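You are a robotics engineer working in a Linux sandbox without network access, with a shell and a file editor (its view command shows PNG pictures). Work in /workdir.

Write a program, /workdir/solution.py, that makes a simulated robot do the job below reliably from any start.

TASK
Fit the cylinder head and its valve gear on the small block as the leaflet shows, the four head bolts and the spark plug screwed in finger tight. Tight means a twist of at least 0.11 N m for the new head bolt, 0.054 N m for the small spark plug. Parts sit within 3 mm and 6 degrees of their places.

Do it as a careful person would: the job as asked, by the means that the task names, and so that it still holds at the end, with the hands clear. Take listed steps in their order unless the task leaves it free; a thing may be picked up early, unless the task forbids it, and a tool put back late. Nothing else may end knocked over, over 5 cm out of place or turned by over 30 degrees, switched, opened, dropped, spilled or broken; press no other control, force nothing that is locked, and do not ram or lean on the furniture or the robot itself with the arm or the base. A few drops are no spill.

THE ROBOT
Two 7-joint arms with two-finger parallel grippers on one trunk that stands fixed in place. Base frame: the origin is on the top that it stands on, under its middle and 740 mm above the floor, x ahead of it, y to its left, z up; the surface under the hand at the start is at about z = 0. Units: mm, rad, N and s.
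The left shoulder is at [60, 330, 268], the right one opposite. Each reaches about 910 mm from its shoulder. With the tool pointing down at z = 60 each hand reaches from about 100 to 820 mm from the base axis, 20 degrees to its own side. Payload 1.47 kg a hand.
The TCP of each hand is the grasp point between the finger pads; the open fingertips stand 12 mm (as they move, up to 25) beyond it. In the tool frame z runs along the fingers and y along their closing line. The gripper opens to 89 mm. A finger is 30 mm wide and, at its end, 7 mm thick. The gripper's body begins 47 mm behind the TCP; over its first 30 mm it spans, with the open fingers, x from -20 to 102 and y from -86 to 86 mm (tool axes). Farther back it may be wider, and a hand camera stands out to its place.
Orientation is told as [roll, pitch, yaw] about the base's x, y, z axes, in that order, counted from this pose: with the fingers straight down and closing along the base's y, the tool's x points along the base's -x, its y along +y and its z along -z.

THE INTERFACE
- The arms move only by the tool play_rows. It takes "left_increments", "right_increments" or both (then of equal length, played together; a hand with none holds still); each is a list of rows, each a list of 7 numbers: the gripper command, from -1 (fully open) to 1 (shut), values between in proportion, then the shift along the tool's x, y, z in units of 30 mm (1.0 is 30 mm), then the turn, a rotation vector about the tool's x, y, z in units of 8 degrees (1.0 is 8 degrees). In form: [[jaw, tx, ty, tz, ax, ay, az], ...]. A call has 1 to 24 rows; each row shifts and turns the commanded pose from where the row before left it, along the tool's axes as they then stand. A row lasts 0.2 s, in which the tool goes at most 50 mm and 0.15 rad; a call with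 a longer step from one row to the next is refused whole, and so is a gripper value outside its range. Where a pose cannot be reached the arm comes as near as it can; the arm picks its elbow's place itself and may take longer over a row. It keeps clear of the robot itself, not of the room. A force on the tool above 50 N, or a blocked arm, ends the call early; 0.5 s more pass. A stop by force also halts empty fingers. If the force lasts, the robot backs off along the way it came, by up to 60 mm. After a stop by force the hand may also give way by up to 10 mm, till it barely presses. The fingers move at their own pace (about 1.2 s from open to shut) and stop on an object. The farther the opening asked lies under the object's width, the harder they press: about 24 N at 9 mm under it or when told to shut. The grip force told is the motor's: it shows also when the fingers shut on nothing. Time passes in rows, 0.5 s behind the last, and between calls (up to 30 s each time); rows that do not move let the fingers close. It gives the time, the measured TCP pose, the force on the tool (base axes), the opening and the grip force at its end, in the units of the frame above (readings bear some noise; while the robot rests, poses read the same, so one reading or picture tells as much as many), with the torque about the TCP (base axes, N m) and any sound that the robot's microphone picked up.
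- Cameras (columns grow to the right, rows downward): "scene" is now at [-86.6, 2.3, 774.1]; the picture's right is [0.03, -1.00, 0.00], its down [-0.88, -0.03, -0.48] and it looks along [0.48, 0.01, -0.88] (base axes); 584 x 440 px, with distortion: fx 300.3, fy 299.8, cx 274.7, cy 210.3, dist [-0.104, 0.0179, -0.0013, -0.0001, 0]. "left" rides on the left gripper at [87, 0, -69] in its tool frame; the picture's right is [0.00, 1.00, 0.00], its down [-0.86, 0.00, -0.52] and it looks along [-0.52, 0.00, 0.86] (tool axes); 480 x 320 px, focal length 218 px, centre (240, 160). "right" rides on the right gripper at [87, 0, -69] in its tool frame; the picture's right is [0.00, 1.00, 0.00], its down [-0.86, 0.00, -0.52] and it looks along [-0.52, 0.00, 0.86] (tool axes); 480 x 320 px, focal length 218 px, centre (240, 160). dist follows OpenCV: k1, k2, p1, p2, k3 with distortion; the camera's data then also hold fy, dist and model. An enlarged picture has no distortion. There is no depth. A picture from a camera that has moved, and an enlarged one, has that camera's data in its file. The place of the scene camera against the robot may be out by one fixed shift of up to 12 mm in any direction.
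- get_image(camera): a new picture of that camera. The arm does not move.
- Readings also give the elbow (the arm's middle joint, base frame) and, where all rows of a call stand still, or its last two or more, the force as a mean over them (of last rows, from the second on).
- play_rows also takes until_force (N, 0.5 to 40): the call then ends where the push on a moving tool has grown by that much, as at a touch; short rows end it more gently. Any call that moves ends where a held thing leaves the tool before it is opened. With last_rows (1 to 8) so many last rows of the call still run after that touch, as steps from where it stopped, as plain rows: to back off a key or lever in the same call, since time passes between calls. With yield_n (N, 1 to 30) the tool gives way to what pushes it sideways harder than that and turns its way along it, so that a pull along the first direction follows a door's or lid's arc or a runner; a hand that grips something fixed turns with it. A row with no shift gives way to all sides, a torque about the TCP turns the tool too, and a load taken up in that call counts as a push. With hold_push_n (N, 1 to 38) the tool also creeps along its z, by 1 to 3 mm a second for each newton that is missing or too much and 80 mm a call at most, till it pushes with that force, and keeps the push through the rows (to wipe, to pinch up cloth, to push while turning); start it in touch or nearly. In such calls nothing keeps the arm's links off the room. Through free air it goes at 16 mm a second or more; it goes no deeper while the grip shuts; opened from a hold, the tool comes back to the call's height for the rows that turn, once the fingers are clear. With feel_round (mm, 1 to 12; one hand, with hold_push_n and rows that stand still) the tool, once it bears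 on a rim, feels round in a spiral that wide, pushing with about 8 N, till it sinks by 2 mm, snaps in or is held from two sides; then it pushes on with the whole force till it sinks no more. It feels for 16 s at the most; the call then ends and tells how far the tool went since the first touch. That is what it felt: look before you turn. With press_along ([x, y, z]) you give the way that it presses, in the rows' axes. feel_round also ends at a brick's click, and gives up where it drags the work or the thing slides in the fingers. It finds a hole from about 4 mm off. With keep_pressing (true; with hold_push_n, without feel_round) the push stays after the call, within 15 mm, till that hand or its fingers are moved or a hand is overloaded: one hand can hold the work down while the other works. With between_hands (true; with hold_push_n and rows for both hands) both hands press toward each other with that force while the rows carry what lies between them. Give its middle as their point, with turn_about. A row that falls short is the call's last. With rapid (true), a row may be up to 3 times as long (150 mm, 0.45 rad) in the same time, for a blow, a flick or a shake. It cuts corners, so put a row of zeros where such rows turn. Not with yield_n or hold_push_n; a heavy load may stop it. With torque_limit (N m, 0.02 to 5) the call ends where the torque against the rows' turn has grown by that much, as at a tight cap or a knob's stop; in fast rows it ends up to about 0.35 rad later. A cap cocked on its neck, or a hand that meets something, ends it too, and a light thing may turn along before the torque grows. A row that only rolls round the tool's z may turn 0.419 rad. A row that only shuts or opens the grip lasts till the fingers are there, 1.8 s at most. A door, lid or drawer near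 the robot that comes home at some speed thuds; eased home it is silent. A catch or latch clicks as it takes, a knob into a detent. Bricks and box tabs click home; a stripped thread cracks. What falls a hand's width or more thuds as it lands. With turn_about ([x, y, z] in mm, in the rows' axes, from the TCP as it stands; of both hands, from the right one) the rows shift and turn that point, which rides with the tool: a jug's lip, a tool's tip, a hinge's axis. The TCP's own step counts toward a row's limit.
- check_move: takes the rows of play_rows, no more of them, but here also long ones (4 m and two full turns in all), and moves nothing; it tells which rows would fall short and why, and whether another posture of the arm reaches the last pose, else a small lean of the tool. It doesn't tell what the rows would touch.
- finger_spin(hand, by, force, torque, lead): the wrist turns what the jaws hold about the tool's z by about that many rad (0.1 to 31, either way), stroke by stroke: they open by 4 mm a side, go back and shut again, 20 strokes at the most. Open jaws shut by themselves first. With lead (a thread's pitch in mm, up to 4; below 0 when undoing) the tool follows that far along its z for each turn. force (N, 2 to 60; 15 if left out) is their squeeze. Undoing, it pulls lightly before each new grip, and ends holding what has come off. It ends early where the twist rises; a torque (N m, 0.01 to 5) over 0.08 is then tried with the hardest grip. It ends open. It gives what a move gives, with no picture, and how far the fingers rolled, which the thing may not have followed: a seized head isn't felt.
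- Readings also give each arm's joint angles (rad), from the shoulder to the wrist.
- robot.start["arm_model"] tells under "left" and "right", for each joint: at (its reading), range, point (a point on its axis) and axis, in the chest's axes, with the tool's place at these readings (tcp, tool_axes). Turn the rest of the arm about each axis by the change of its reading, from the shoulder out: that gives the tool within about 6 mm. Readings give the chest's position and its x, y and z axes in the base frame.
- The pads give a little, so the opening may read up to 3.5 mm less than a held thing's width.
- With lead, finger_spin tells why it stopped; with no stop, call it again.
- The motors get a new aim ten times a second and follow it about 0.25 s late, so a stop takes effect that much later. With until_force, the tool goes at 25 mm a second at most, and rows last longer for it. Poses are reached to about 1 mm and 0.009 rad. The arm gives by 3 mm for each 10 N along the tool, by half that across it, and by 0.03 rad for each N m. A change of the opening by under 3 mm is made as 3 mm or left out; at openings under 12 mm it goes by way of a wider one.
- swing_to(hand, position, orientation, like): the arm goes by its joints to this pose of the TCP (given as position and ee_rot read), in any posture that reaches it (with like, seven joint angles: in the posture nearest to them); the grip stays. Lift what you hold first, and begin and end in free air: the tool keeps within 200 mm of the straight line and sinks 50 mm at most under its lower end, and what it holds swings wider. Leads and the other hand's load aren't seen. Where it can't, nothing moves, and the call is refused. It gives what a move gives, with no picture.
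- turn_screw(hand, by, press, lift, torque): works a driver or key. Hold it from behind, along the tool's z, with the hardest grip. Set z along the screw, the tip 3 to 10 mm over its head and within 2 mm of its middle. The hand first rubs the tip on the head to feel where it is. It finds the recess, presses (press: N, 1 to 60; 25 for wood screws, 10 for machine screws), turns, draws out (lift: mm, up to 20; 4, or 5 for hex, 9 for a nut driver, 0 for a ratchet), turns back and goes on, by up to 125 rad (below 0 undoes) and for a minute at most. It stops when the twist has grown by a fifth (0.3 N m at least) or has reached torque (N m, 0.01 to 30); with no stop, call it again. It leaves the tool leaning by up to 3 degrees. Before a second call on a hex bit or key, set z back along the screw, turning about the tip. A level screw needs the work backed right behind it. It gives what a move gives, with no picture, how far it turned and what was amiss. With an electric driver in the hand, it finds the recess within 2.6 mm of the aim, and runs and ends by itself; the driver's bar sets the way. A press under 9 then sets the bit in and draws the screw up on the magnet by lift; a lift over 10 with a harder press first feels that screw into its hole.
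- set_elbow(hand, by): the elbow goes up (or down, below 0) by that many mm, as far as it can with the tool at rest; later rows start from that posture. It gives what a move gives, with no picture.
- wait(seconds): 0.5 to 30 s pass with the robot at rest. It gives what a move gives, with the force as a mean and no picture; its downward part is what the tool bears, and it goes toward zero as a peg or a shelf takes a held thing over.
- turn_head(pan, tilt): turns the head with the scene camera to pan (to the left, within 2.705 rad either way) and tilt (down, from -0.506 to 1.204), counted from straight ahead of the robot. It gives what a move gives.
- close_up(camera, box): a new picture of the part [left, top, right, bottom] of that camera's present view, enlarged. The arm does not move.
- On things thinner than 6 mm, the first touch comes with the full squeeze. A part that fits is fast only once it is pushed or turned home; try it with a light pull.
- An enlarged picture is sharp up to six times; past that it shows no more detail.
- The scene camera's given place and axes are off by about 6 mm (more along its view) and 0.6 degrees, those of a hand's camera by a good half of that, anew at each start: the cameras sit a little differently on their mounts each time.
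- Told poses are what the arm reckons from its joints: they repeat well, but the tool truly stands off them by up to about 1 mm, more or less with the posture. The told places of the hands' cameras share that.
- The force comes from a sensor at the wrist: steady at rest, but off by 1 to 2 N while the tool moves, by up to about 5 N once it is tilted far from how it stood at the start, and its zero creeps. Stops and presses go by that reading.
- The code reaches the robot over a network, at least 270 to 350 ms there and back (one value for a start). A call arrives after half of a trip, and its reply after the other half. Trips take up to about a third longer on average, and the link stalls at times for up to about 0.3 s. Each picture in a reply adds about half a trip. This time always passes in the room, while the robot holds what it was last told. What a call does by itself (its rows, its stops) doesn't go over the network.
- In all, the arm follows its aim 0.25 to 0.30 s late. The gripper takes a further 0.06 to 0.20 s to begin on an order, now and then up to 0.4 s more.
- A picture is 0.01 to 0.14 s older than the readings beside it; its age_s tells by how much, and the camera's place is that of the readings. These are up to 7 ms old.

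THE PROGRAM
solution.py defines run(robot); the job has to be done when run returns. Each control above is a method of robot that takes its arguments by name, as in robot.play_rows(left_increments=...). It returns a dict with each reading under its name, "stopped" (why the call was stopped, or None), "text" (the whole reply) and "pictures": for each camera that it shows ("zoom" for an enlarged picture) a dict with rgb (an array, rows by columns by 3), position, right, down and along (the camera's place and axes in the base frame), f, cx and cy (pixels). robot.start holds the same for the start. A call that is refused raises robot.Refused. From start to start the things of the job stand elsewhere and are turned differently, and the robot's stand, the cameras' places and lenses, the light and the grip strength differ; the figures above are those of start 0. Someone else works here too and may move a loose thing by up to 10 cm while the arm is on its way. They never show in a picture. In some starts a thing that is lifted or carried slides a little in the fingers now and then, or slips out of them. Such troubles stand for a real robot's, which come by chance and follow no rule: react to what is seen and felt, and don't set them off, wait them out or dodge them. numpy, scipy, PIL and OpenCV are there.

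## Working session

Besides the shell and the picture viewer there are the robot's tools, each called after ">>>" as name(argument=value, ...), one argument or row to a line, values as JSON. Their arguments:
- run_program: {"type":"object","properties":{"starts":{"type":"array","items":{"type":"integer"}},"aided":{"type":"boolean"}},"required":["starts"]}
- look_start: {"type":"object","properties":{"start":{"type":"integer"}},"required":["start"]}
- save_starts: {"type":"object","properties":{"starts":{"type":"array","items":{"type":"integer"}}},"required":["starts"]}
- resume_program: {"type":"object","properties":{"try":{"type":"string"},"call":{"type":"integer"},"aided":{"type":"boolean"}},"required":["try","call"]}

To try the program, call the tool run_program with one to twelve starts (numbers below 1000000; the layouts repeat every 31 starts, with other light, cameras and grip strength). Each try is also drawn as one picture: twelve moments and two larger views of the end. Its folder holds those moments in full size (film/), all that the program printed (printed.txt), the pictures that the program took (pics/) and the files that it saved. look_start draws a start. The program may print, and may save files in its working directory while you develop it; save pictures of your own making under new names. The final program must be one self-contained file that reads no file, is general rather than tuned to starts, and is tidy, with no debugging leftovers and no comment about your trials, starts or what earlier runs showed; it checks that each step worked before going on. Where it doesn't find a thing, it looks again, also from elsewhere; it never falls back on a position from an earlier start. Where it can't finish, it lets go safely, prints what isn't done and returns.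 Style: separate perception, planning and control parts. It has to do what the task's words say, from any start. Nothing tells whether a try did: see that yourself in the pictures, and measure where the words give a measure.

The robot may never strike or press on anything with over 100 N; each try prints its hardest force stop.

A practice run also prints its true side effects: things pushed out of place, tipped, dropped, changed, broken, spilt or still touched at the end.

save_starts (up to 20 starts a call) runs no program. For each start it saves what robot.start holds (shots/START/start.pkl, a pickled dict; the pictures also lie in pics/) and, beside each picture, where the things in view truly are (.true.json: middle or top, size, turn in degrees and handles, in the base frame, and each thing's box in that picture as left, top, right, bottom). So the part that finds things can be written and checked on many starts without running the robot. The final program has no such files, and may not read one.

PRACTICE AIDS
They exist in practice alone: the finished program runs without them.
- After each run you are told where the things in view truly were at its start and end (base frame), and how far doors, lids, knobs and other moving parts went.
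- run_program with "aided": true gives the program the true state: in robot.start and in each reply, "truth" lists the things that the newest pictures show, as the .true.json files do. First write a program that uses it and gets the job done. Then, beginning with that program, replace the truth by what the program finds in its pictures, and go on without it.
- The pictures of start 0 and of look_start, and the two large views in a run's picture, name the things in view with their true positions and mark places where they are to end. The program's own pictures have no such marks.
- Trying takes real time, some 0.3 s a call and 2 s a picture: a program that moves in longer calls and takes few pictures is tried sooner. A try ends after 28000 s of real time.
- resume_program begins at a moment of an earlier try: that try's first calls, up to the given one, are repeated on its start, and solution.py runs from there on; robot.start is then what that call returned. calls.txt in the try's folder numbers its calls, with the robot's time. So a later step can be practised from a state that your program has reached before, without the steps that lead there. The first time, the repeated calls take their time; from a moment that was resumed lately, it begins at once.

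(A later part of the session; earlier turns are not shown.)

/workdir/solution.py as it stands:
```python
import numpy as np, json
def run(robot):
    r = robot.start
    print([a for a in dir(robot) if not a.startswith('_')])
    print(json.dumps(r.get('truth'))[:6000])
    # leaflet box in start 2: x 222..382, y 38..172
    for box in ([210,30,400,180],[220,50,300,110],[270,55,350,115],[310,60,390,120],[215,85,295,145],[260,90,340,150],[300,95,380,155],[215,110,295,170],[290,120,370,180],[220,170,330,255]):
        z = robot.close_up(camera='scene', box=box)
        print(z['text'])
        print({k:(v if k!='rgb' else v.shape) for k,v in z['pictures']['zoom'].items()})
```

View /workdir/pics/m.png

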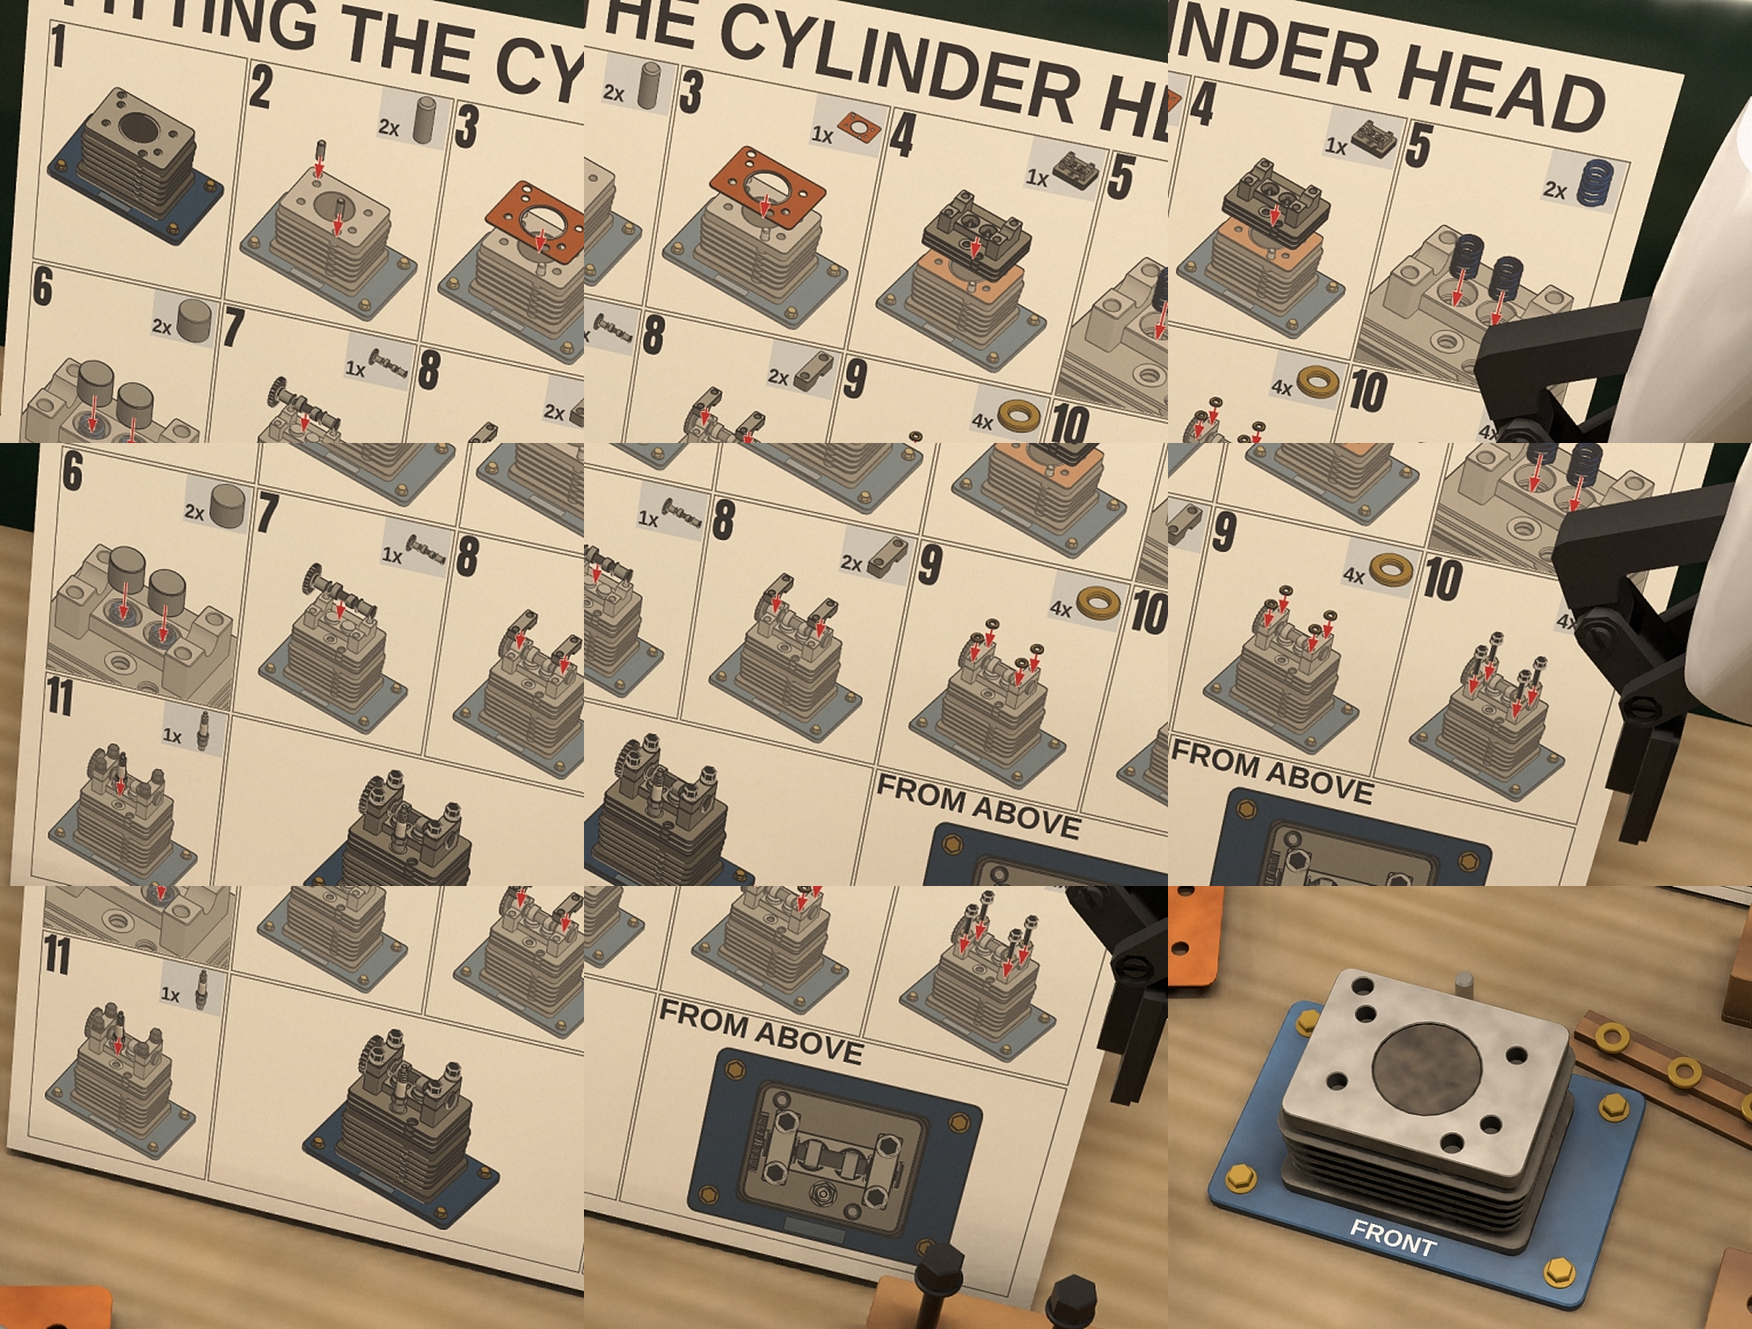

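View /workdir/runs/002_start2/film.png

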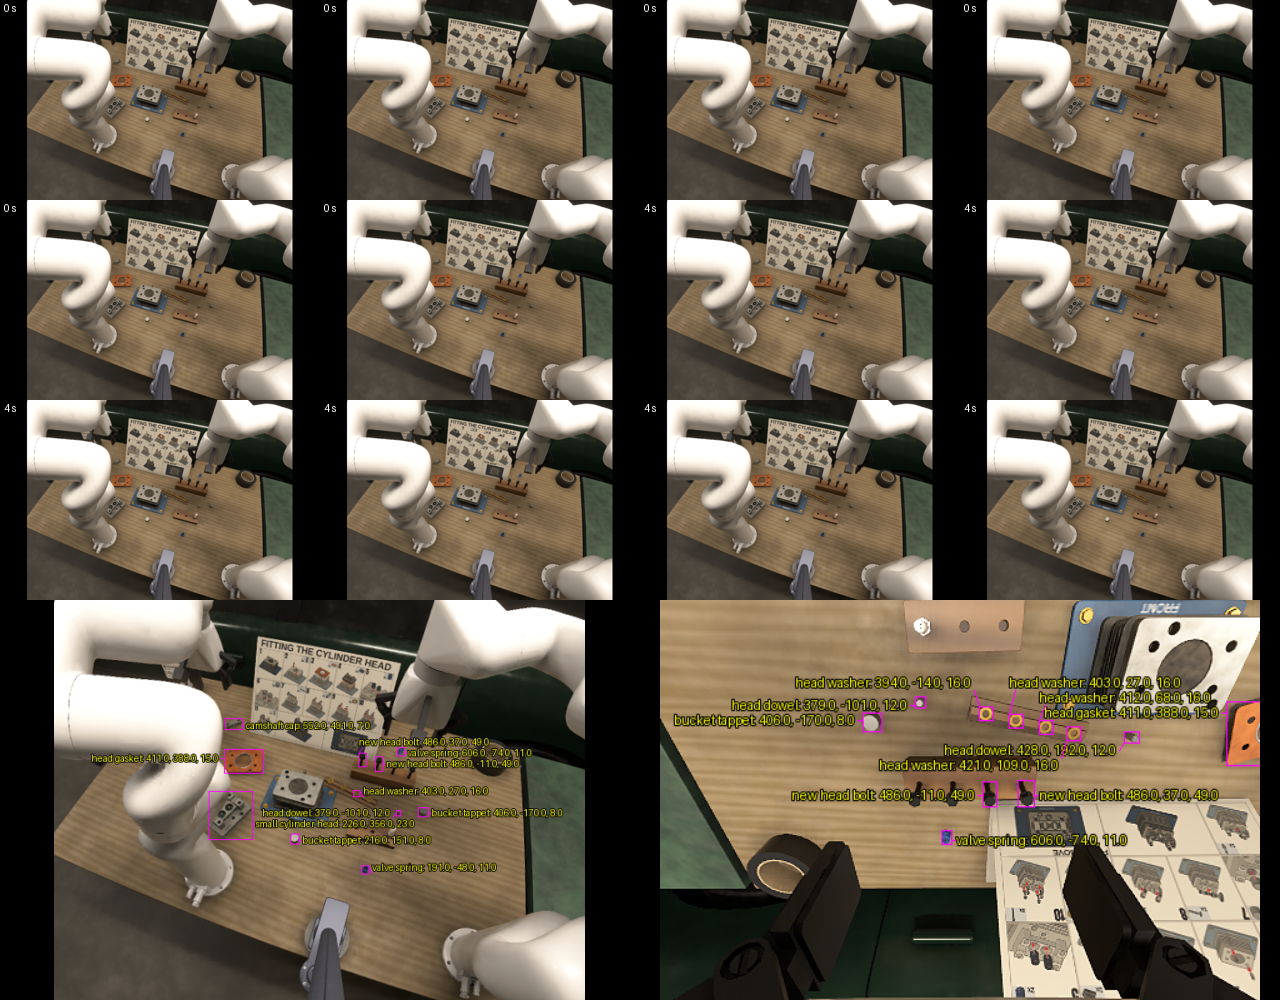

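```bash
cd /workdir; python3 -c "
import json
for i in range(10):
    seen={}
    for c in ['scene','left','right']:
        for t in json.load(open(f'shots/{i}/pics/000_{c}.true.json'))['things']:
            seen[(t['name'],tuple(t['centre']))]=t
    print('---',i, sorted(set(k[0] for k in seen)))
    if i>=7:
      for k,t in sorted(seen.items()): print(t['name'],t['centre'],t['yaw'],t['tilt'],t['foot_top_z'])
"
```

```text
--- 0 ['bucket tappet', 'camshaft cap', 'head dowel', 'head gasket', 'head washer', 'new head bolt', 'short camshaft', 'small cylinder head', 'valve spring']
--- 1 ['bucket tappet', 'camshaft cap', 'head dowel', 'head gasket', 'head washer', 'new head bolt', 'short camshaft', 'small cylinder head', 'valve spring']
--- 2 ['bucket tappet', 'camshaft cap', 'head dowel', 'head gasket', 'head washer', 'new head bolt', 'small cylinder head', 'valve spring']
--- 3 ['bucket tappet', 'camshaft cap', 'head dowel', 'head gasket', 'head washer', 'new head bolt', 'short camshaft', 'small cylinder head', 'valve spring']
--- 4 ['bucket tappet', 'camshaft cap', 'head dowel', 'head gasket', 'head washer', 'new head bolt', 'short camshaft', 'small cylinder head', 'valve spring']
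--- 5 ['bucket tappet', 'camshaft cap', 'head dowel', 'head gasket', 'head washer', 'new head bolt', 'valve spring']
--- 6 ['bucket tappet', 'camshaft cap', 'head dowel', 'head gasket', 'head washer', 'new head bolt', 'short camshaft', 'small cylinder head', 'valve spring']
--- 7 ['bucket tappet', 'gasket rest', 'head dowel', 'head gasket', 'head washer', 'new head bolt', 'small cylinder head', 'small spark plug', 'valve spring']
bucket tappet [185.0, 265.0, 8.0] -173.0 0 [0.0, 17.0]
bucket tappet [424.0, 237.0, 8.0] -127.0 0 [0.0, 17.0]
gasket rest [409.0, 406.0, 7.0] -94.0 0 [0.0, 14.0]
head dowel [268.0, -168.0, 12.0] 53.0 0 [0.0, 24.0]
head gasket [409.0, 406.0, 15.0] -94.0 0 [14.0, 16.0]
head washer [355.0, 94.0, 16.0] -81.0 0 [14.0, 17.0]
head washer [362.0, 53.0, 16.0] -81.0 0 [14.0, 17.0]
head washer [368.0, 11.0, 16.0] -81.0 0 [14.0, 17.0]
head washer [375.0, -30.0, 16.0] -81.0 0 [14.0, 17.0]
new head bolt [441.0, -85.0, 49.0] -42.0 0 [6.0, 91.0]
new head bolt [443.0, -37.0, 49.0] -59.0 0 [6.0, 91.0]
new head bolt [445.0, 11.0, 49.0] -76.0 0 [6.0, 91.0]
new head bolt [447.0, 59.0, 49.0] -93.0 0 [6.0, 91.0]
small cylinder head [402.0, 601.0, 23.0] -43.0 0 [0.0, 46.0]
small spark plug [278.0, -21.0, 43.0] -91.0 0 [6.0, 80.0]
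valve spring [138.0, 240.0, 11.0] 95.0 0 [0.0, 22.0]
--- 8 ['bucket tappet', 'camshaft cap', 'head dowel', 'head gasket', 'head washer', 'new head bolt', 'short camshaft', 'small cylinder head', 'valve spring']
bucket tappet [63.0, -204.0, 8.0] 85.0 0 [0.0, 17.0]
bucket tappet [359.0, -194.0, 8.0] 7.0 0 [0.0, 17.0]
camshaft cap [301.0, 464.0, 7.0] -38.0 0 [0.0, 14.0]
camshaft cap [406.0, 422.0, 7.0] 113.0 0 [0.0, 14.0]
head dowel [432.0, -110.0, 12.0] -54.0 0 [0.0, 24.0]
head gasket [402.0, 173.0, 15.0] -72.0 0 [14.0, 16.0]
head washer [412.0, -315.0, 16.0] -96.0 0 [14.0, 17.0]
head washer [416.0, -273.0, 16.0] -96.0 0 [14.0, 17.0]
head washer [420.0, -232.0, 16.0] -96.0 0 [14.0, 17.0]
head washer [424.0, -190.0, 16.0] -96.0 0 [14.0, 17.0]
new head bolt [489.0, -255.0, 49.0] -73.0 0 [6.0, 91.0]
new head bolt [490.0, -207.0, 49.0] -90.0 0 [6.0, 91.0]
short camshaft [475.0, 305.0, 17.0] -177.0 10 [-15.0, 49.0]
small cylinder head [142.0, 175.0, 23.0] 153.0 0 [0.0, 46.0]
valve spring [188.0, -236.0, 11.0] 82.0 0 [0.0, 22.0]
valve spring [484.0, -10.0, 11.0] 37.0 0 [0.0, 22.0]
--- 9 ['bucket tappet', 'camshaft cap', 'head dowel', 'head gasket', 'head washer', 'new head bolt', 'short camshaft', 'small cylinder head', 'valve spring']
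bucket tappet [244.0, -309.0, 8.0] -146.0 0 [0.0, 17.0]
bucket tappet [414.0, 109.0, 8.0] -75.0 0 [0.0, 17.0]
camshaft cap [193.0, 391.0, 7.0] 44.0 0 [0.0, 14.0]
camshaft cap [401.0, 513.0, 7.0] -66.0 0 [0.0, 14.0]
head dowel [319.0, -95.0, 12.0] 97.0 0 [0.0, 24.0]
head gasket [376.0, 336.0, 15.0] -107.0 0 [14.0, 16.0]
head washer [364.0, -74.0, 16.0] -89.0 0 [14.0, 17.0]
head washer [364.0, -32.0, 16.0] -89.0 0 [14.0, 17.0]
head washer [365.0, -158.0, 16.0] -89.0 0 [14.0, 17.0]
head washer [365.0, -116.0, 16.0] -89.0 0 [14.0, 17.0]
new head bolt [445.0, 34.0, 49.0] -89.0 0 [6.0, 91.0]
new head bolt [446.0, -14.0, 49.0] -72.0 0 [6.0, 91.0]
short camshaft [395.0, 200.0, 21.0] -152.0 2 [-5.0, 46.0]
small cylinder head [213.0, 274.0, 23.0] -160.0 0 [0.0, 46.0]
valve spring [161.0, 53.0, 11.0] 152.0 0 [0.0, 22.0]
valve spring [207.0, -61.0, 11.0] -76.0 0 [0.0, 22.0]
```

```bash
cd /workdir; cat > dev/lib0.py <<'EOF'
import numpy as np, json, time, pickle, cv2
from scipy.spatial.transform import Rotation as Rot
R0 = np.diag([-1.0, 1.0, -1.0])
def Rof(rpy): return Rot.from_euler('xyz', rpy).as_matrix() @ R0
def down(yaw_deg, pitch_deg=0): return Rot.from_euler('z', yaw_deg, degrees=True).as_matrix() @ Rot.from_euler('y', pitch_deg, degrees=True).as_matrix() @ R0
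def jaw(w): return float(np.clip(1 - 2*w/88.7, -1, 1))
class A:
    def __init__(s, robot):
        s.r = robot; s.last = robot.start; s.j = {'left': -1.0, 'right': -1.0}
    def pose(s, h): return np.array(s.last[h+'_position'], float), Rof(s.last[h+'_ee_rot'])
    def rows(s, h, p, R, step=45, rstep=0.14):
        p0, Ra = s.pose(h)
        rv = Rot.from_matrix(Ra.T @ R).as_rotvec()
        n = int(max(1, np.ceil(np.linalg.norm(p-p0)/step), np.ceil(np.linalg.norm(rv)/rstep)))
        out = []
        for i in range(n):
            Ri = Ra @ Rot.from_rotvec(rv*i/n).as_matrix()
            out.append([s.j[h]] + list(Ri.T @ (p-p0)/n/30) + list(rv/n/np.radians(8)))
        return out
    def go(s, h, p, R=None, step=45, **kw):
        p = np.array(p, float)
        if R is None: R = s.pose(h)[1]
        rows = s.rows(h, p, R, step)
        for i in range(0, len(rows), 24):
            t=time.time()
            s.last = s.r.play_rows(**{h+'_increments': [[float(x) for x in r] for r in rows[i:i+24]]}, **kw)
        q, Q = s.pose(h)
        print('go', h, p.round(1), 'err', (q-p).round(2), np.degrees(Rot.from_matrix(Q@R.T).as_rotvec()).round(2), 'F', s.last[h+'_force'], 'stop', s.last['stopped'], 'pics', list(s.last.get('pictures', {})), 'clock', s.last['clock'], 'real %.2f' % (time.time()-t))
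        return s.last
    def grip(s, h, w):
        s.j[h] = jaw(w)
        s.last = s.r.play_rows(**{h+'_increments': [[s.j[h],0,0,0,0,0,0]]})
        print('grip', w, s.last[h+'_grip_width'], s.last[h+'_grasp_force'], s.last['clock'])
    def zoom(s, h, P, half_mm):
        p, R = s.pose(h)
        c = p + R @ [87, 0, -69]
        M = R @ np.array([[0,1,0],[-0.856,0,-0.517],[-0.517,0,0.856]]).T
        q = M.T @ (np.array(P)-c)
        u, v = 240+218*q[0]/q[2], 160+218*q[1]/q[2]
        hh = max(218*half_mm/q[2], 26); hw = 1.5*hh
        u = np.clip(u, hw, 480-hw); v = np.clip(v, hh, 320-hh)
        t=time.time()
        z = s.r.close_up(camera=h, box=[int(u-hw), int(v-hh), int(u+hw), int(v+hh)])
        print('zoom', z['text'][-80:], z['pictures']['zoom']['rgb'].shape, 'real %.2f' % (time.time()-t))
        for t in z.get('truth') or []:
            print('   ', t)
        return z
    def view(s, h, P, yaw, dist, half, tilt=31):
        # camera axis through P, 'tilt' degrees off the vertical
        R = down(yaw, 31.1-tilt)
        p = np.array(P) - R @ (np.array([87,0,-69]) + dist*np.array([-0.517,0,0.856]))
        s.go(h, p, R)
        return s.zoom(h, P, half)
EOF
cat > dev/e1.py <<'EOF'
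def run(robot):
    a = A(robot)
    a.go('right', [350,-400,300])
    print(a.last['text'])
    a.go('left', [300,100,300])
    a.view('left', [345,0,70], 0, 200, 70)
    a.view('left', [345,0,70], 0, 200, 70, tilt=0)
    a.view('left', [379,169,15], 0, 200, 65)
    a.view('left', [379,169,15], 0, 200, 65, tilt=0)
    a.view('left', [379,169,15], 0, 200, 65, tilt=60)
    a.view('left', [203,218,30], -55, 220, 65, tilt=0)
    a.view('left', [203,218,30], -55, 220, 65, tilt=50)
    a.view('left', [203,218,30], 35, 220, 65, tilt=50)
    a.view('left', [312,454,17], 90, 200, 50, tilt=0)
    a.view('left', [312,454,17], 90, 200, 50, tilt=60)
    a.view('left', [411,307,7], -21, 180, 30, tilt=0)
    a.view('left', [411,307,7], -21, 180, 30, tilt=60)
EOF
cat dev/lib0.py dev/e1.py > solution.py
```

```text
(no output)
```

>>> run_program(
  starts=[0],
  aided=true,
)

```text
start 0: the program ran to its end; ended at 38 s after 26 calls; force stops 0; side effects: none; picture: runs/003_start0/film.png
truly, at the start (base frame, mm): head dowel middle [208.0, -68.0, 12.0], turned 165.0 degrees; head gasket middle [379.0, 169.0, 15.0], turned -101.0 degrees; small cylinder head middle [203.0, 218.0, 23.0], turned -145.0 degrees; valve spring middle [478.0, -379.0, 11.0], turned -134.0 degrees; bucket tappet middle [297.0, -427.0, 8.0], turned 126.0 degrees; valve spring middle [234.0, -126.0, 11.0], turned -9.0 degrees; bucket tappet middle [353.0, -342.0, 8.0], turned -39.0 degrees; short camshaft middle [312.0, 454.0, 17.0], turned 2.0 degrees; camshaft cap middle [494.0, 225.0, 7.0], turned -9.0 degrees; camshaft cap middle [411.0, 307.0, 7.0], turned -21.0 degrees; head washer middle [325.0, -164.0, 16.0], turned -69.0 degrees; head washer middle [340.0, -203.0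, 16.0], turned -69.0 degrees; head washer middle [355.0, -242.0, 16.0], turned -69.0 degrees; head washer middle [369.0, -281.0, 16.0], turned -69.0 degrees; new head bolt middle [488.0, -184.0, 49.0], turned -86.0 degrees; new head bolt middle [491.0, -232.0, 49.0], turned -69.0 degrees
truly, at the end (base frame, mm): head dowel middle [208.0, -68.0, 12.0], turned 165.0 degrees; head gasket middle [379.0, 169.0, 15.0], turned -101.0 degrees; small cylinder head middle [203.0, 218.0, 23.0], turned -145.0 degrees; valve spring middle [478.0, -379.0, 11.0], turned -134.0 degrees; bucket tappet middle [297.0, -427.0, 8.0], turned 126.0 degrees; valve spring middle [234.0, -126.0, 11.0], turned -9.0 degrees; bucket tappet middle [353.0, -342.0, 8.0], turned -39.0 degrees; short camshaft middle [312.0, 454.0, 17.0], turned 2.0 degrees; camshaft cap middle [494.0, 225.0, 7.0], turned -9.0 degrees; camshaft cap middle [411.0, 307.0, 7.0], turned -21.0 degrees; head washer middle [325.0, -164.0, 16.0], turned -69.0 degrees; head washer middle [340.0, -203.0, 16.0], turned -69.0 degrees; head washer middle [355.0, -242.0, 16.0], turned -69.0 degrees; head washer middle [369.0, -281.0, 16.0], turned -69.0 degrees; new head bolt middle [488.0, -184.0, 49.0], turned -86.0 degrees; new head bolt middle [491.0, -232.0, 49.0], turned -69.0 degrees
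t_top_z': [6.0, 91.0]}
go left [367.7 323.6  78.6] err [-0.16 -0.24  0.74] [ 0.11  0.29 -0.03] F [0.6, 0.5, 0.3] stop None pics [] clock 37.8 real 0.59
zoom 4.44 times; it has an f, cx and cy of its own (320, 480, 3) real 0.26
    {'name': 'head dowel', 'centre': [208.0, -68.0, 12.0], 'size': [10.0, 10.0, 24.0], 'yaw': 165.0, 'tilt': 0, 'foot_top_z': [0.0, 24.0]}
    {'name': 'head gasket', 'centre': [379.0, 169.0, 15.0], 'size': [118.0, 88.0, 2.0], 'yaw': -101.0, 'tilt': 0, 'foot_top_z': [14.0, 16.0]}
    {'name': 'small cylinder head', 'centre': [203.0, 218.0, 23.0], 'size': [118.0, 88.0, 46.0], 'yaw': -145.0, 'tilt': 0, 'foot_top_z': [0.0, 46.0]}
    {'name': 'valve spring', 'centre': [478.0, -379.0, 11.0], 'size': [17.0, 17.0, 22.0], 'yaw': -134.0, 'tilt': 0, 'foot_top_z': [0.0, 22.0]}
    {'name': 'bucket tappet', 'centre': [297.0, -427.0, 8.0], 'size': [22.0, 22.0, 16.0], 'yaw': 126.0, 'tilt': 0, 'foot_top_z': [0.0, 17.0]}
    {'name': 'valve spring', 'centre': [234.0, -126.0, 11.0], 'size': [17.0, 17.0, 22.0], 'yaw': -9.0, 'tilt': 0, 'foot_top_z': [0.0, 22.0]}
    {'name': 'bucket tappet', 'centre': [353.0, -342.0, 8.0], 'size': [22.0, 22.0, 16.0], 'yaw': -39.0, 'tilt': 0, 'foot_top_z': [0.0, 17.0]}
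    {'name': 'short camshaft', 'centre': [312.0, 454.0, 17.0], 'size': [110.0, 46.0, 46.0], 'yaw': 2.0, 'tilt': 10, 'foot_top_z': [-15.0, 49.0]}
    {'name': 'camshaft cap', 'centre': [494.0, 225.0, 7.0], 'size': [18.0, 56.0, 14.0], 'yaw': -9.0, 'tilt': 0, 'foot_top_z': [0.0, 14.0]}
    {'name': 'camshaft cap', 'centre': [411.0, 307.0, 7.0], 'size': [18.0, 56.0, 14.0], 'yaw': -21.0, 'tilt': 0, 'foot_top_z': [0.0, 14.0]}
    {'name': 'head washer', 'centre': [325.0, -164.0, 16.0], 'size': [18.0, 18.0, 3.0], 'yaw': -69.0, 'tilt': 0, 'foot_top_z': [14.0, 17.0]}
    {'name': 'head washer', 'centre': [340.0, -203.0, 16.0], 'size': [18.0, 18.0, 3.0], 'yaw': -69.0, 'tilt': 0, 'foot_top_z': [14.0, 17.0]}
    {'name': 'head washer', 'centre': [355.0, -242.0, 16.0], 'size': [18.0, 18.0, 3.0], 'yaw': -69.0, 'tilt': 0, 'foot_top_z': [14.0, 17.0]}
    {'name': 'head washer', 'centre': [369.0, -281.0, 16.0], 'size': [18.0, 18.0, 3.0], 'yaw': -69.0, 'tilt': 0, 'foot_top_z': [14.0, 17.0]}
    {'name': 'new head bolt', 'centre': [488.0, -184.0, 49.0], 'size': [18.0, 18.0, 85.0], 'yaw': -86.0, 'tilt': 0, 'foot_top_z': [6.0, 91.0]}
    {'name': 'new head bolt', 'centre': [491.0, -232.0, 49.0], 'size': [18.0, 18.0, 85.0], 'yaw': -69.0, 'tilt': 0, 'foot_top_z': [6.0, 91.0]}
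```

```bash
cd /workdir; grep -v "^    {" runs/003_start0/printed.txt | cut -c1-200 | head -70; cat > dev/mont.py <<'EOF'
import cv2, numpy as np, sys, glob, os
def mont(files, cols=3, out='/workdir/pics/m.png', scale=1.0, label=True):
    ims=[cv2.imread(f) if isinstance(f,str) else f for f in files]
    h=max(i.shape[0] for i in ims); w=max(i.shape[1] for i in ims)
    rows=(len(ims)+cols-1)//cols
    M=np.zeros((rows*h,cols*w,3),np.uint8)
    for k,i in enumerate(ims):
        if i.ndim==2: i=cv2.cvtColor(i,cv2.COLOR_GRAY2BGR)
        i=i.copy()
        if label: cv2.putText(i,os.path.basename(files[k])[:-4] if isinstance(files[k],str) else str(k),(3,14),0,0.45,(0,255,255),1)
        M[k//cols*h:k//cols*h+i.shape[0],k%cols*w:k%cols*w+i.shape[1]]=i
    if scale!=1: M=cv2.resize(M,None,fx=scale,fy=scale,interpolation=cv2.INTER_AREA if scale<1 else cv2.INTER_CUBIC)
    cv2.imwrite(out,M)
if __name__=='__main__':
    cols=int(sys.argv[1]); sc=float(sys.argv[2]); mont(sys.argv[3:],cols,scale=sc)
EOF
python3 dev/mont.py 3 1.2 runs/003_start0/pics/*zoom.png
```

```text
go right [ 350. -400.  300.] err [-0.5 -0.2  0. ] [ 0.23 -0.23  0.12] F [-0.4, 0.3, -0.3] stop None pics [] clock 1.7 real 0.43
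clock: 1.7
left_position: [317.6, 44.8, 374.3]
left_ee_rot: [0.0, 0.0, 0.0]
left_force: [-0.1, 0.0, 0.0]
left_torque: [0.0, -0.02, 0.0]
left_grip_width: 88.7
left_grasp_force: 0.1
left_joint angles: [0.756, -0.307, 0.066, 1.934, 0.021, 1.513, -2.325]
left_elbow: [29.8, 354.1, 562.9]
right_position: [349.5, -400.2, 300.0]
right_ee_rot: [0.004, -0.004, 0.0]
right_force: [-0.4, 0.3, -0.3]
right_torque: [-0.05, -0.06, -0.01]
right_grip_width: 88.7
right_grasp_force: 0.0
right_joint angles: [1.012, -1.059, -0.763, 2.332, -0.649, 1.686, -2.655]
right_elbow: [-35.0, -549.9, 444.9]
right joints allow a turn about the tool's z of: [6.283, -1.222]
chest position: [-0.1, -0.2, 267.9]
chest axes: [[1.0, -0.0001, 0.0], [0.0001, 1.0, 0.0], [0.0, 0.0, 1.0]]
head pan, tilt: [0.03, 1.073]
go left [300. 100. 300.] err [-0.6  0.  -0.6] [-0.11  0.    0.  ] F [0.0, 0.2, -0.2] stop None pics [] clock 3.2 real 0.34
go left [328.8   0.  172.2] err [0.52 0.1  0.77] [ 0.17  0.01 -0.  ] F [0.0, 0.1, 0.1] stop None pics [] clock 4.9 real 0.38
zoom 2.09 times; it has an f, cx and cy of its own (320, 480, 3) real 0.33
go left [383.7   0.  166. ] err [-0.55 -0.2   0.22] [-0.29  0.13 -0.22] F [0.1, -0.7, 0.4] stop None pics [] clock 7.1 real 0.49
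zoom 2.09 times; it has an f, cx and cy of its own (320, 480, 3) real 0.27
go left [362.8 169.  117.2] err [-0.18  0.3   0.67] [ 0.11 -0.1   0.06] F [-0.2, 0.0, 0.3] stop None pics [] clock 9.2 real 0.40
zoom 2.25 times; it has an f, cx and cy of its own (320, 480, 3) real 0.26
go left [417.7 169.  111. ] err [-0.55  0.3  -0.18] [-0.1   0.01  0.35] F [0.6, -0.8, 0.4] stop None pics [] clock 11.3 real 0.41
zoom 2.25 times; it has an f, cx and cy of its own (320, 480, 3) real 0.40
go left [315.3 169.   96.5] err [0.75 0.1  0.15] [ 0.1  -0.21 -0.35] F [0.2, 0.3, -0.1] stop None pics [] clock 14.3 real 0.56
zoom 2.24 times; it has an f, cx and cy of its own (320, 480, 3) real 0.38
go left [225.2 186.3 146. ] err [0.28 0.03 0.12] [-0.05  0.09  0.28] F [0.8, -0.5, 0.2] stop None pics [] clock 17.8 real 0.68
zoom 2.48 times; it has an f, cx and cy of its own (320, 480, 3) real 0.43
go left [166.3 270.4 134.2] err [ 22.58 -32.38   4.27] [15.86 11.    0.18] F [0.2, -0.3, 0.9] stop None pics [] clock 20.1 real 0.53
zoom 2.36 times; it has an f, cx and cy of its own (320, 480, 3) real 0.33
go left [150.6 181.3 134.2] err [38.28 56.48  4.57] [  3.83  21.26 -88.81] F [0.0, -0.2, 0.5] stop None pics [] clock 21.7 real 0.31
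zoom 2.36 times; it has an f, cx and cy of its own (320, 480, 3) real 0.25
go left [312.  492.7 113. ] err [ 0.8  -0.25 -0.68] [-0.18  0.25 -0.25] F [0.1, 0.1, 0.9] stop None pics [] clock 27.2 real 1.14
zoom 2.91 times; it has an f, cx and cy of its own (320, 480, 3) real 0.43
go left [312.  390.3  98.5] err [ 0.7  -0.25  0.25] [ 0.21 -0.   -0.22] F [0.4, -0.1, -0.1] stop None pics [] clock 30.1 real 0.56
zoom 2.94 times; it has an f, cx and cy of its own (320, 480, 3) real 0.30
go left [447.2 293.1  83. ] err [-0.18  0.69  0.12] [-0.31 -0.12  0.23] F [0.6, -0.8, 0.5] stop None pics [] clock 34.7 real 0.94
zoom 4.38 times; it has an f, cx and cy of its own (320, 480, 3) real 0.42
go left [367.7 323.6  78.6] err [-0.16 -0.24  0.74] [ 0.11  0.29 -0.03] F [0.6, 0.5, 0.3] stop None pics [] clock 37.8 real 0.59
zoom 4.44 times; it has an f, cx and cy of its own (320, 480, 3) real 0.26
```

View /workdir/pics/m.png

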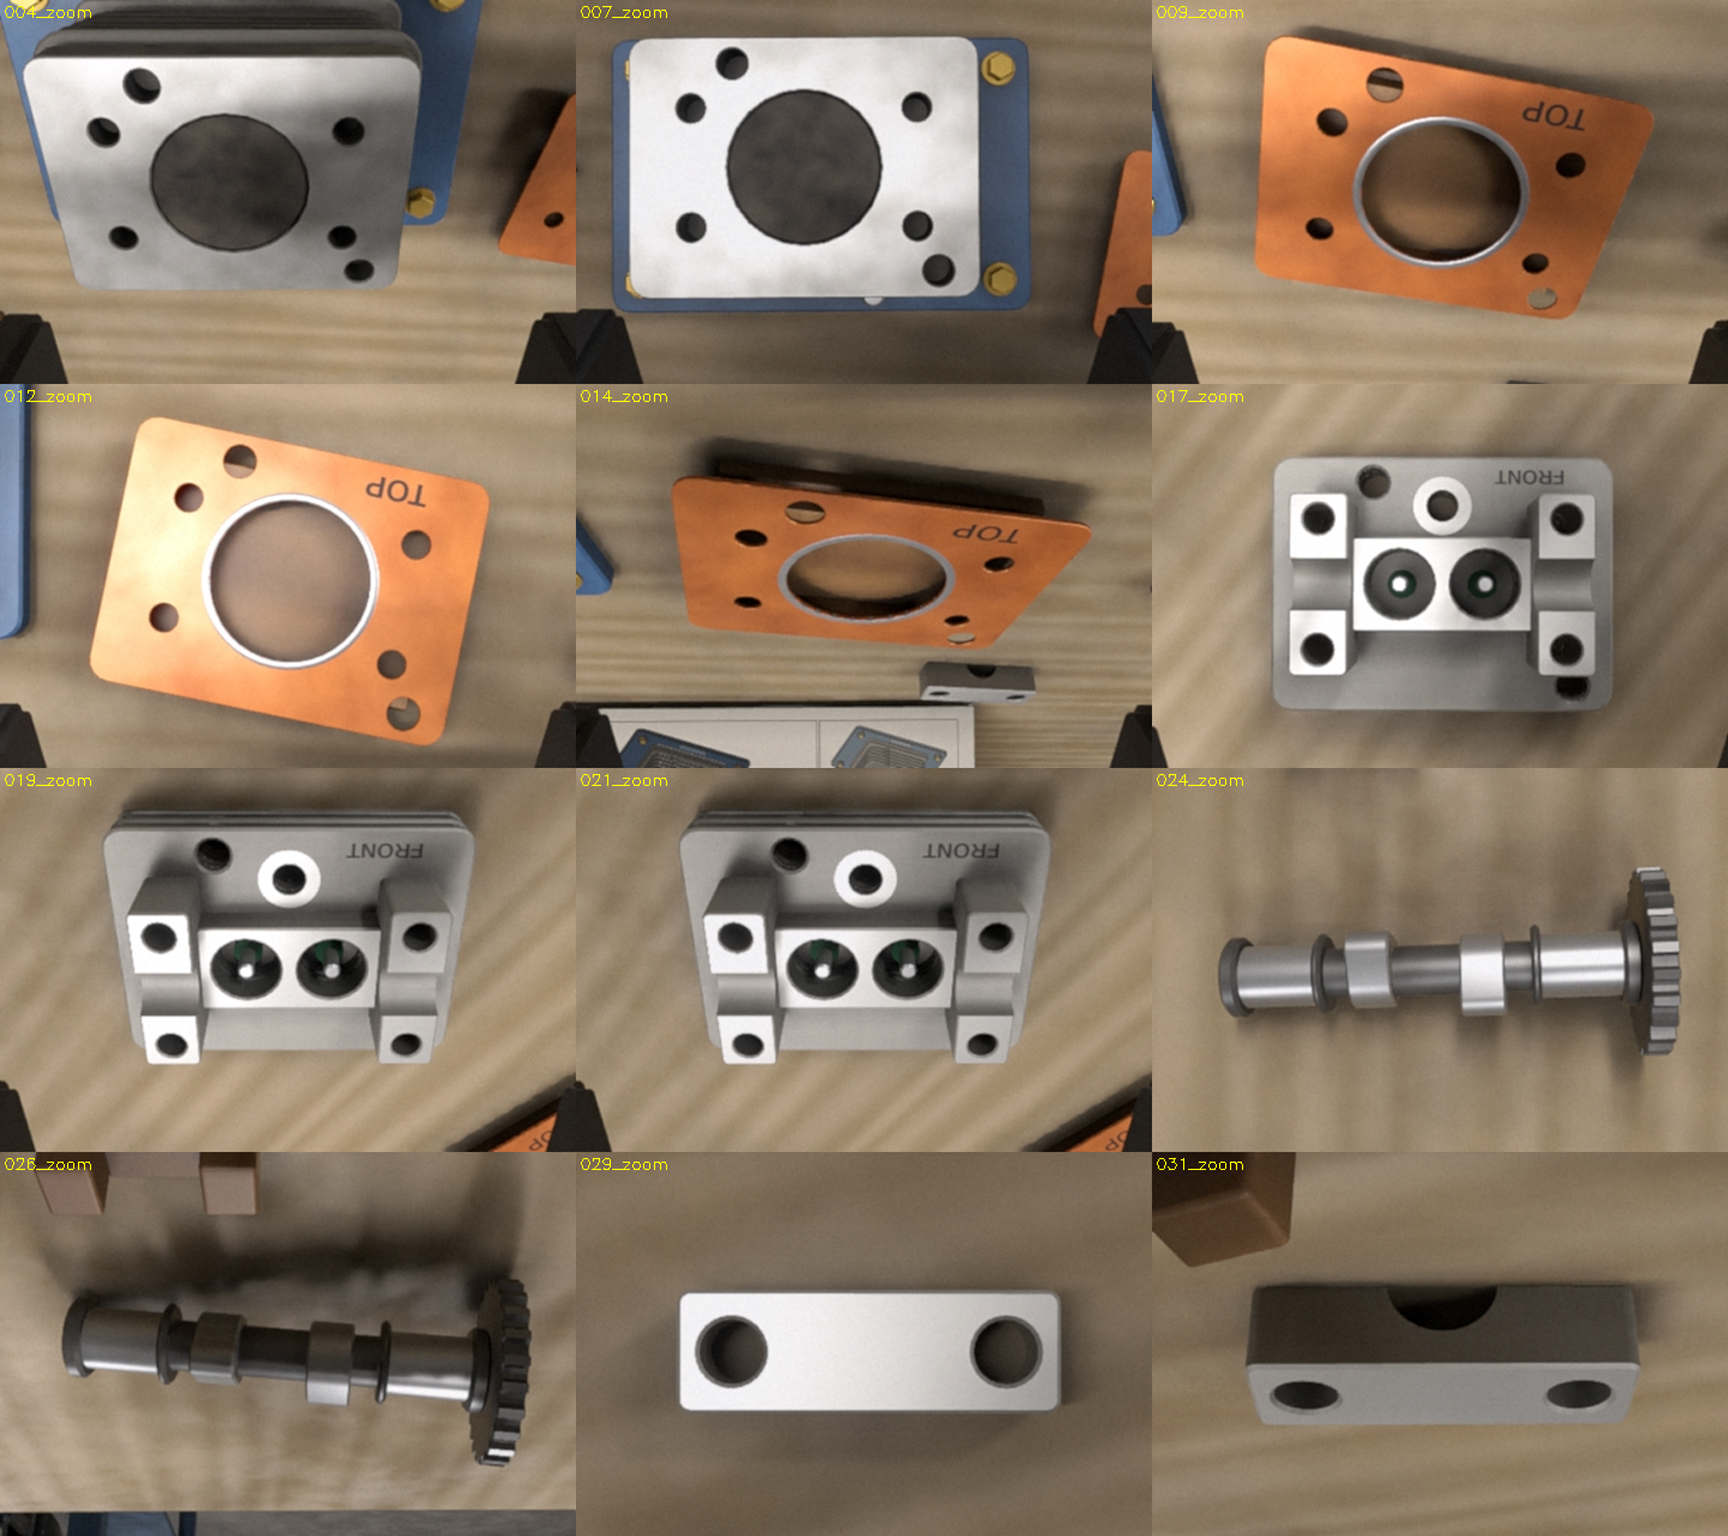

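```bash
cd /workdir; sed -i "s/        for t in z.get('truth') or \[\]:/        for t in []:/" dev/lib0.py; cat > dev/e2.py <<'EOF'
def run(robot):
    a = A(robot)
    a.go('left', [250,400,330])
    a.go('right', [300,-200,250])
    h='right'
    a.view(h, [208,-68,12], 0, 190, 22)
    a.view(h, [234,-126,11], 0, 190, 22)
    a.view(h, [234,-126,11], 0, 190, 22, tilt=0)
    a.view(h, [353,-342,8], 0, 190, 22)
    a.go(h, [350,-300,150])
    a.view(h, [340,-203,16], 21, 190, 25)
    a.view(h, [347,-222,16], 21, 200, 65, tilt=0)
    a.view(h, [347,-222,16], 111, 200, 40, tilt=50)
    a.go(h, [350,-250,200], down(0))
    a.view(h, [491,-232,60], 0, 240, 50, tilt=55)
    a.view(h, [491,-232,90], 0, 180, 20, tilt=10)
    a.go(h, [300,-250,220], down(0))
    a.view(h, [190,-240,40], 0, 240, 70)
    robot.get_image(camera=h)
    for w in (88, 56, 22, 10, 0):
        a.grip(h, w)
        robot.get_image(camera=h)
    p, R = a.pose(h)
    for i in range(4): a.go(h, p+[10,0,0], down(0))
    for i in range(4): a.go(h, p+[10,10,5], down(0))
    for d in (0.2,0.2,0.2,0.2,0.5,0.5,-0.2,-0.2,-0.2,-0.2, 0, 0, 1,1,1,-1,-1,-1):
        a.last = robot.play_rows(right_increments=[[1,0,d/30,0,0,0,0]])
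        print(d, a.last['right_position'], a.last['right_ee_rot'], a.last['clock'])
    a.last = robot.wait(seconds=1); print(a.last['right_position'], a.last['right_ee_rot'], a.last['clock'])
    print(robot.check_move(right_increments=[[1,0,0,0,0,0,10],[1,30,0,0,0,0,0],[1,-60,0,0,0,0,0]]))
EOF
cat dev/lib0.py dev/e2.py > solution.py
```

```text
(no output)
```

>>> run_program(
  starts=[0],
)

```text
start 0: the program crashed; ended at 74 s after 64 calls; force stops 0; side effects: none; picture: runs/004_start0/film.png
truly, at the start (base frame, mm): head dowel middle [208.0, -68.0, 12.0], turned 165.0 degrees; head gasket middle [379.0, 169.0, 15.0], turned -101.0 degrees; small cylinder head middle [203.0, 218.0, 23.0], turned -145.0 degrees; valve spring middle [478.0, -379.0, 11.0], turned -134.0 degrees; bucket tappet middle [297.0, -427.0, 8.0], turned 126.0 degrees; valve spring middle [234.0, -126.0, 11.0], turned -9.0 degrees; bucket tappet middle [353.0, -342.0, 8.0], turned -39.0 degrees; short camshaft middle [312.0, 454.0, 17.0], turned 2.0 degrees; camshaft cap middle [494.0, 225.0, 7.0], turned -9.0 degrees; camshaft cap middle [411.0, 307.0, 7.0], turned -21.0 degrees; head washer middle [325.0, -164.0, 16.0], turned -69.0 degrees; head washer middle [340.0, -203.0, 16.0], turned -69.0 degrees; head washer middle [355.0, -242.0, 16.0], turned -69.0 degrees; head washer middle [369.0, -281.0, 16.0], turned -69.0 degrees; new head bolt middle [488.0, -184.0, 49.0], turned -86.0 degrees; new head bolt middle [491.0, -232.0, 49.0], turned -69.0 degrees
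truly, at the end (base frame, mm): head dowel middle [208.0, -68.0, 12.0], turned 165.0 degrees; head gasket middle [379.0, 169.0, 15.0], turned -101.0 degrees; small cylinder head middle [203.0, 218.0, 23.0], turned -145.0 degrees; valve spring middle [478.0, -379.0, 11.0], turned -134.0 degrees; bucket tappet middle [297.0, -427.0, 8.0], turned 126.0 degrees; valve spring middle [234.0, -126.0, 11.0], turned -9.0 degrees; bucket tappet middle [353.0, -342.0, 8.0], turned -39.0 degrees; short camshaft middle [312.0, 454.0, 17.0], turned 2.0 degrees; camshaft cap middle [494.0, 225.0, 7.0], turned -9.0 degrees; camshaft cap middle [411.0, 307.0, 7.0], turned -21.0 degrees; head washer middle [325.0, -164.0, 16.0], turned -69.0 degrees; head washer middle [340.0, -203.0, 16.0], turned -69.0 degrees; head washer middle [355.0, -242.0, 16.0], turned -69.0 degrees; head washer middle [369.0, -281.0, 16.0], turned -69.0 degrees; new head bolt middle [488.0, -184.0, 49.0], turned -86.0 degrees; new head bolt middle [491.0, -232.0, 49.0], turned -69.0 degrees
   0.11] F [-0.2, -0.2, 0.1] stop None pics [] clock 47.2 real 0.30
go right [ 162.9 -240.9  178. ] err [-0.3  0.6  0.3] [-0.11 -0.    0.11] F [-0.3, 0.1, 0.3] stop None pics [] clock 48.3 real 0.26
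go right [ 162.9 -230.9  183. ] err [ 0.5 -0.2 -0.7] [-0.17 -0.    0.11] F [-0.4, 0.0, 0.0] stop None pics [] clock 49.4 real 0.28
go right [ 162.9 -230.9  183. ] err [-0.4 -0.7  0.3] [ 0.29 -0.12 -0.4 ] F [-0.2, -0.3, 0.2] stop None pics [] clock 50.5 real 0.48
go right [ 162.9 -230.9  183. ] err [-0.5  0.5  0.3] [-0.11 -0.11  0.11] F [-0.1, -0.3, 0.0] stop None pics [] clock 51.6 real 0.27
go right [ 162.9 -230.9  183. ] err [0.3 0.5 0.2] [-0.11 -0.11  0.11] F [-0.2, -0.1, 0.3] stop None pics [] clock 52.7 real 0.64
0.2 [163.2, -230.4, 183.2] [-0.002, -0.002, 0.002] 53.8
0.2 [163.2, -230.4, 183.2] [-0.002, -0.002, 0.002] 54.9
0.2 [163.2, -230.4, 183.2] [-0.002, -0.002, 0.002] 56.0
0.2 [163.2, -230.4, 183.2] [-0.002, -0.002, 0.002] 57.0
0.5 [163.5, -229.3, 183.2] [-0.002, -0.002, 0.002] 58.2
0.5 [163.5, -229.3, 183.3] [-0.002, -0.002, 0.002] 59.3
-0.2 [163.5, -229.3, 183.3] [-0.002, -0.002, 0.002] 60.3
-0.2 [163.5, -229.3, 183.3] [-0.002, -0.002, 0.002] 61.4
-0.2 [163.5, -229.3, 183.3] [-0.002, -0.002, 0.002] 62.5
-0.2 [163.5, -229.3, 183.3] [-0.002, -0.002, 0.002] 63.5
0 [163.5, -229.3, 183.3] [-0.002, -0.002, 0.002] 64.6
0 [163.5, -229.3, 183.3] [-0.002, -0.002, 0.002] 65.7
1 [163.5, -229.3, 183.3] [-0.002, -0.002, 0.002] 66.8
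1 [163.3, -228.5, 183.1] [-0.002, -0.002, 0.002] 67.8
1 [163.3, -227.5, 183.1] [-0.002, -0.002, 0.002] 68.9
-1 [163.3, -227.5, 183.0] [-0.002, -0.002, 0.002] 70.0
-1 [163.3, -228.8, 182.9] [-0.002, -0.002, 0.002] 71.0
-1 [163.3, -230.1, 183.0] [-0.002, -0.002, 0.002] 72.1
[163.3, -230.1, 183.0] [-0.002, -0.002, 0.002] 73.9
Traceback (most recent call last):
  File "solution.py", line 83, in run
    print(robot.check_move(right_increments=[[1,0,0,0,0,0,10],[1,30,0,0,0,0,0],[1,-60,0,0,0,0,0]]))
          ~~~~~~~~~~~~~~~~^^^^^^^^^^^^^^^^^^^^^^^^^^^^^^^^^^^^^^^^^^^^^^^^^^^^^^^^^^^^^^^^^^^^^^^^
Refused: -60 is not a number from -50 to 50
```

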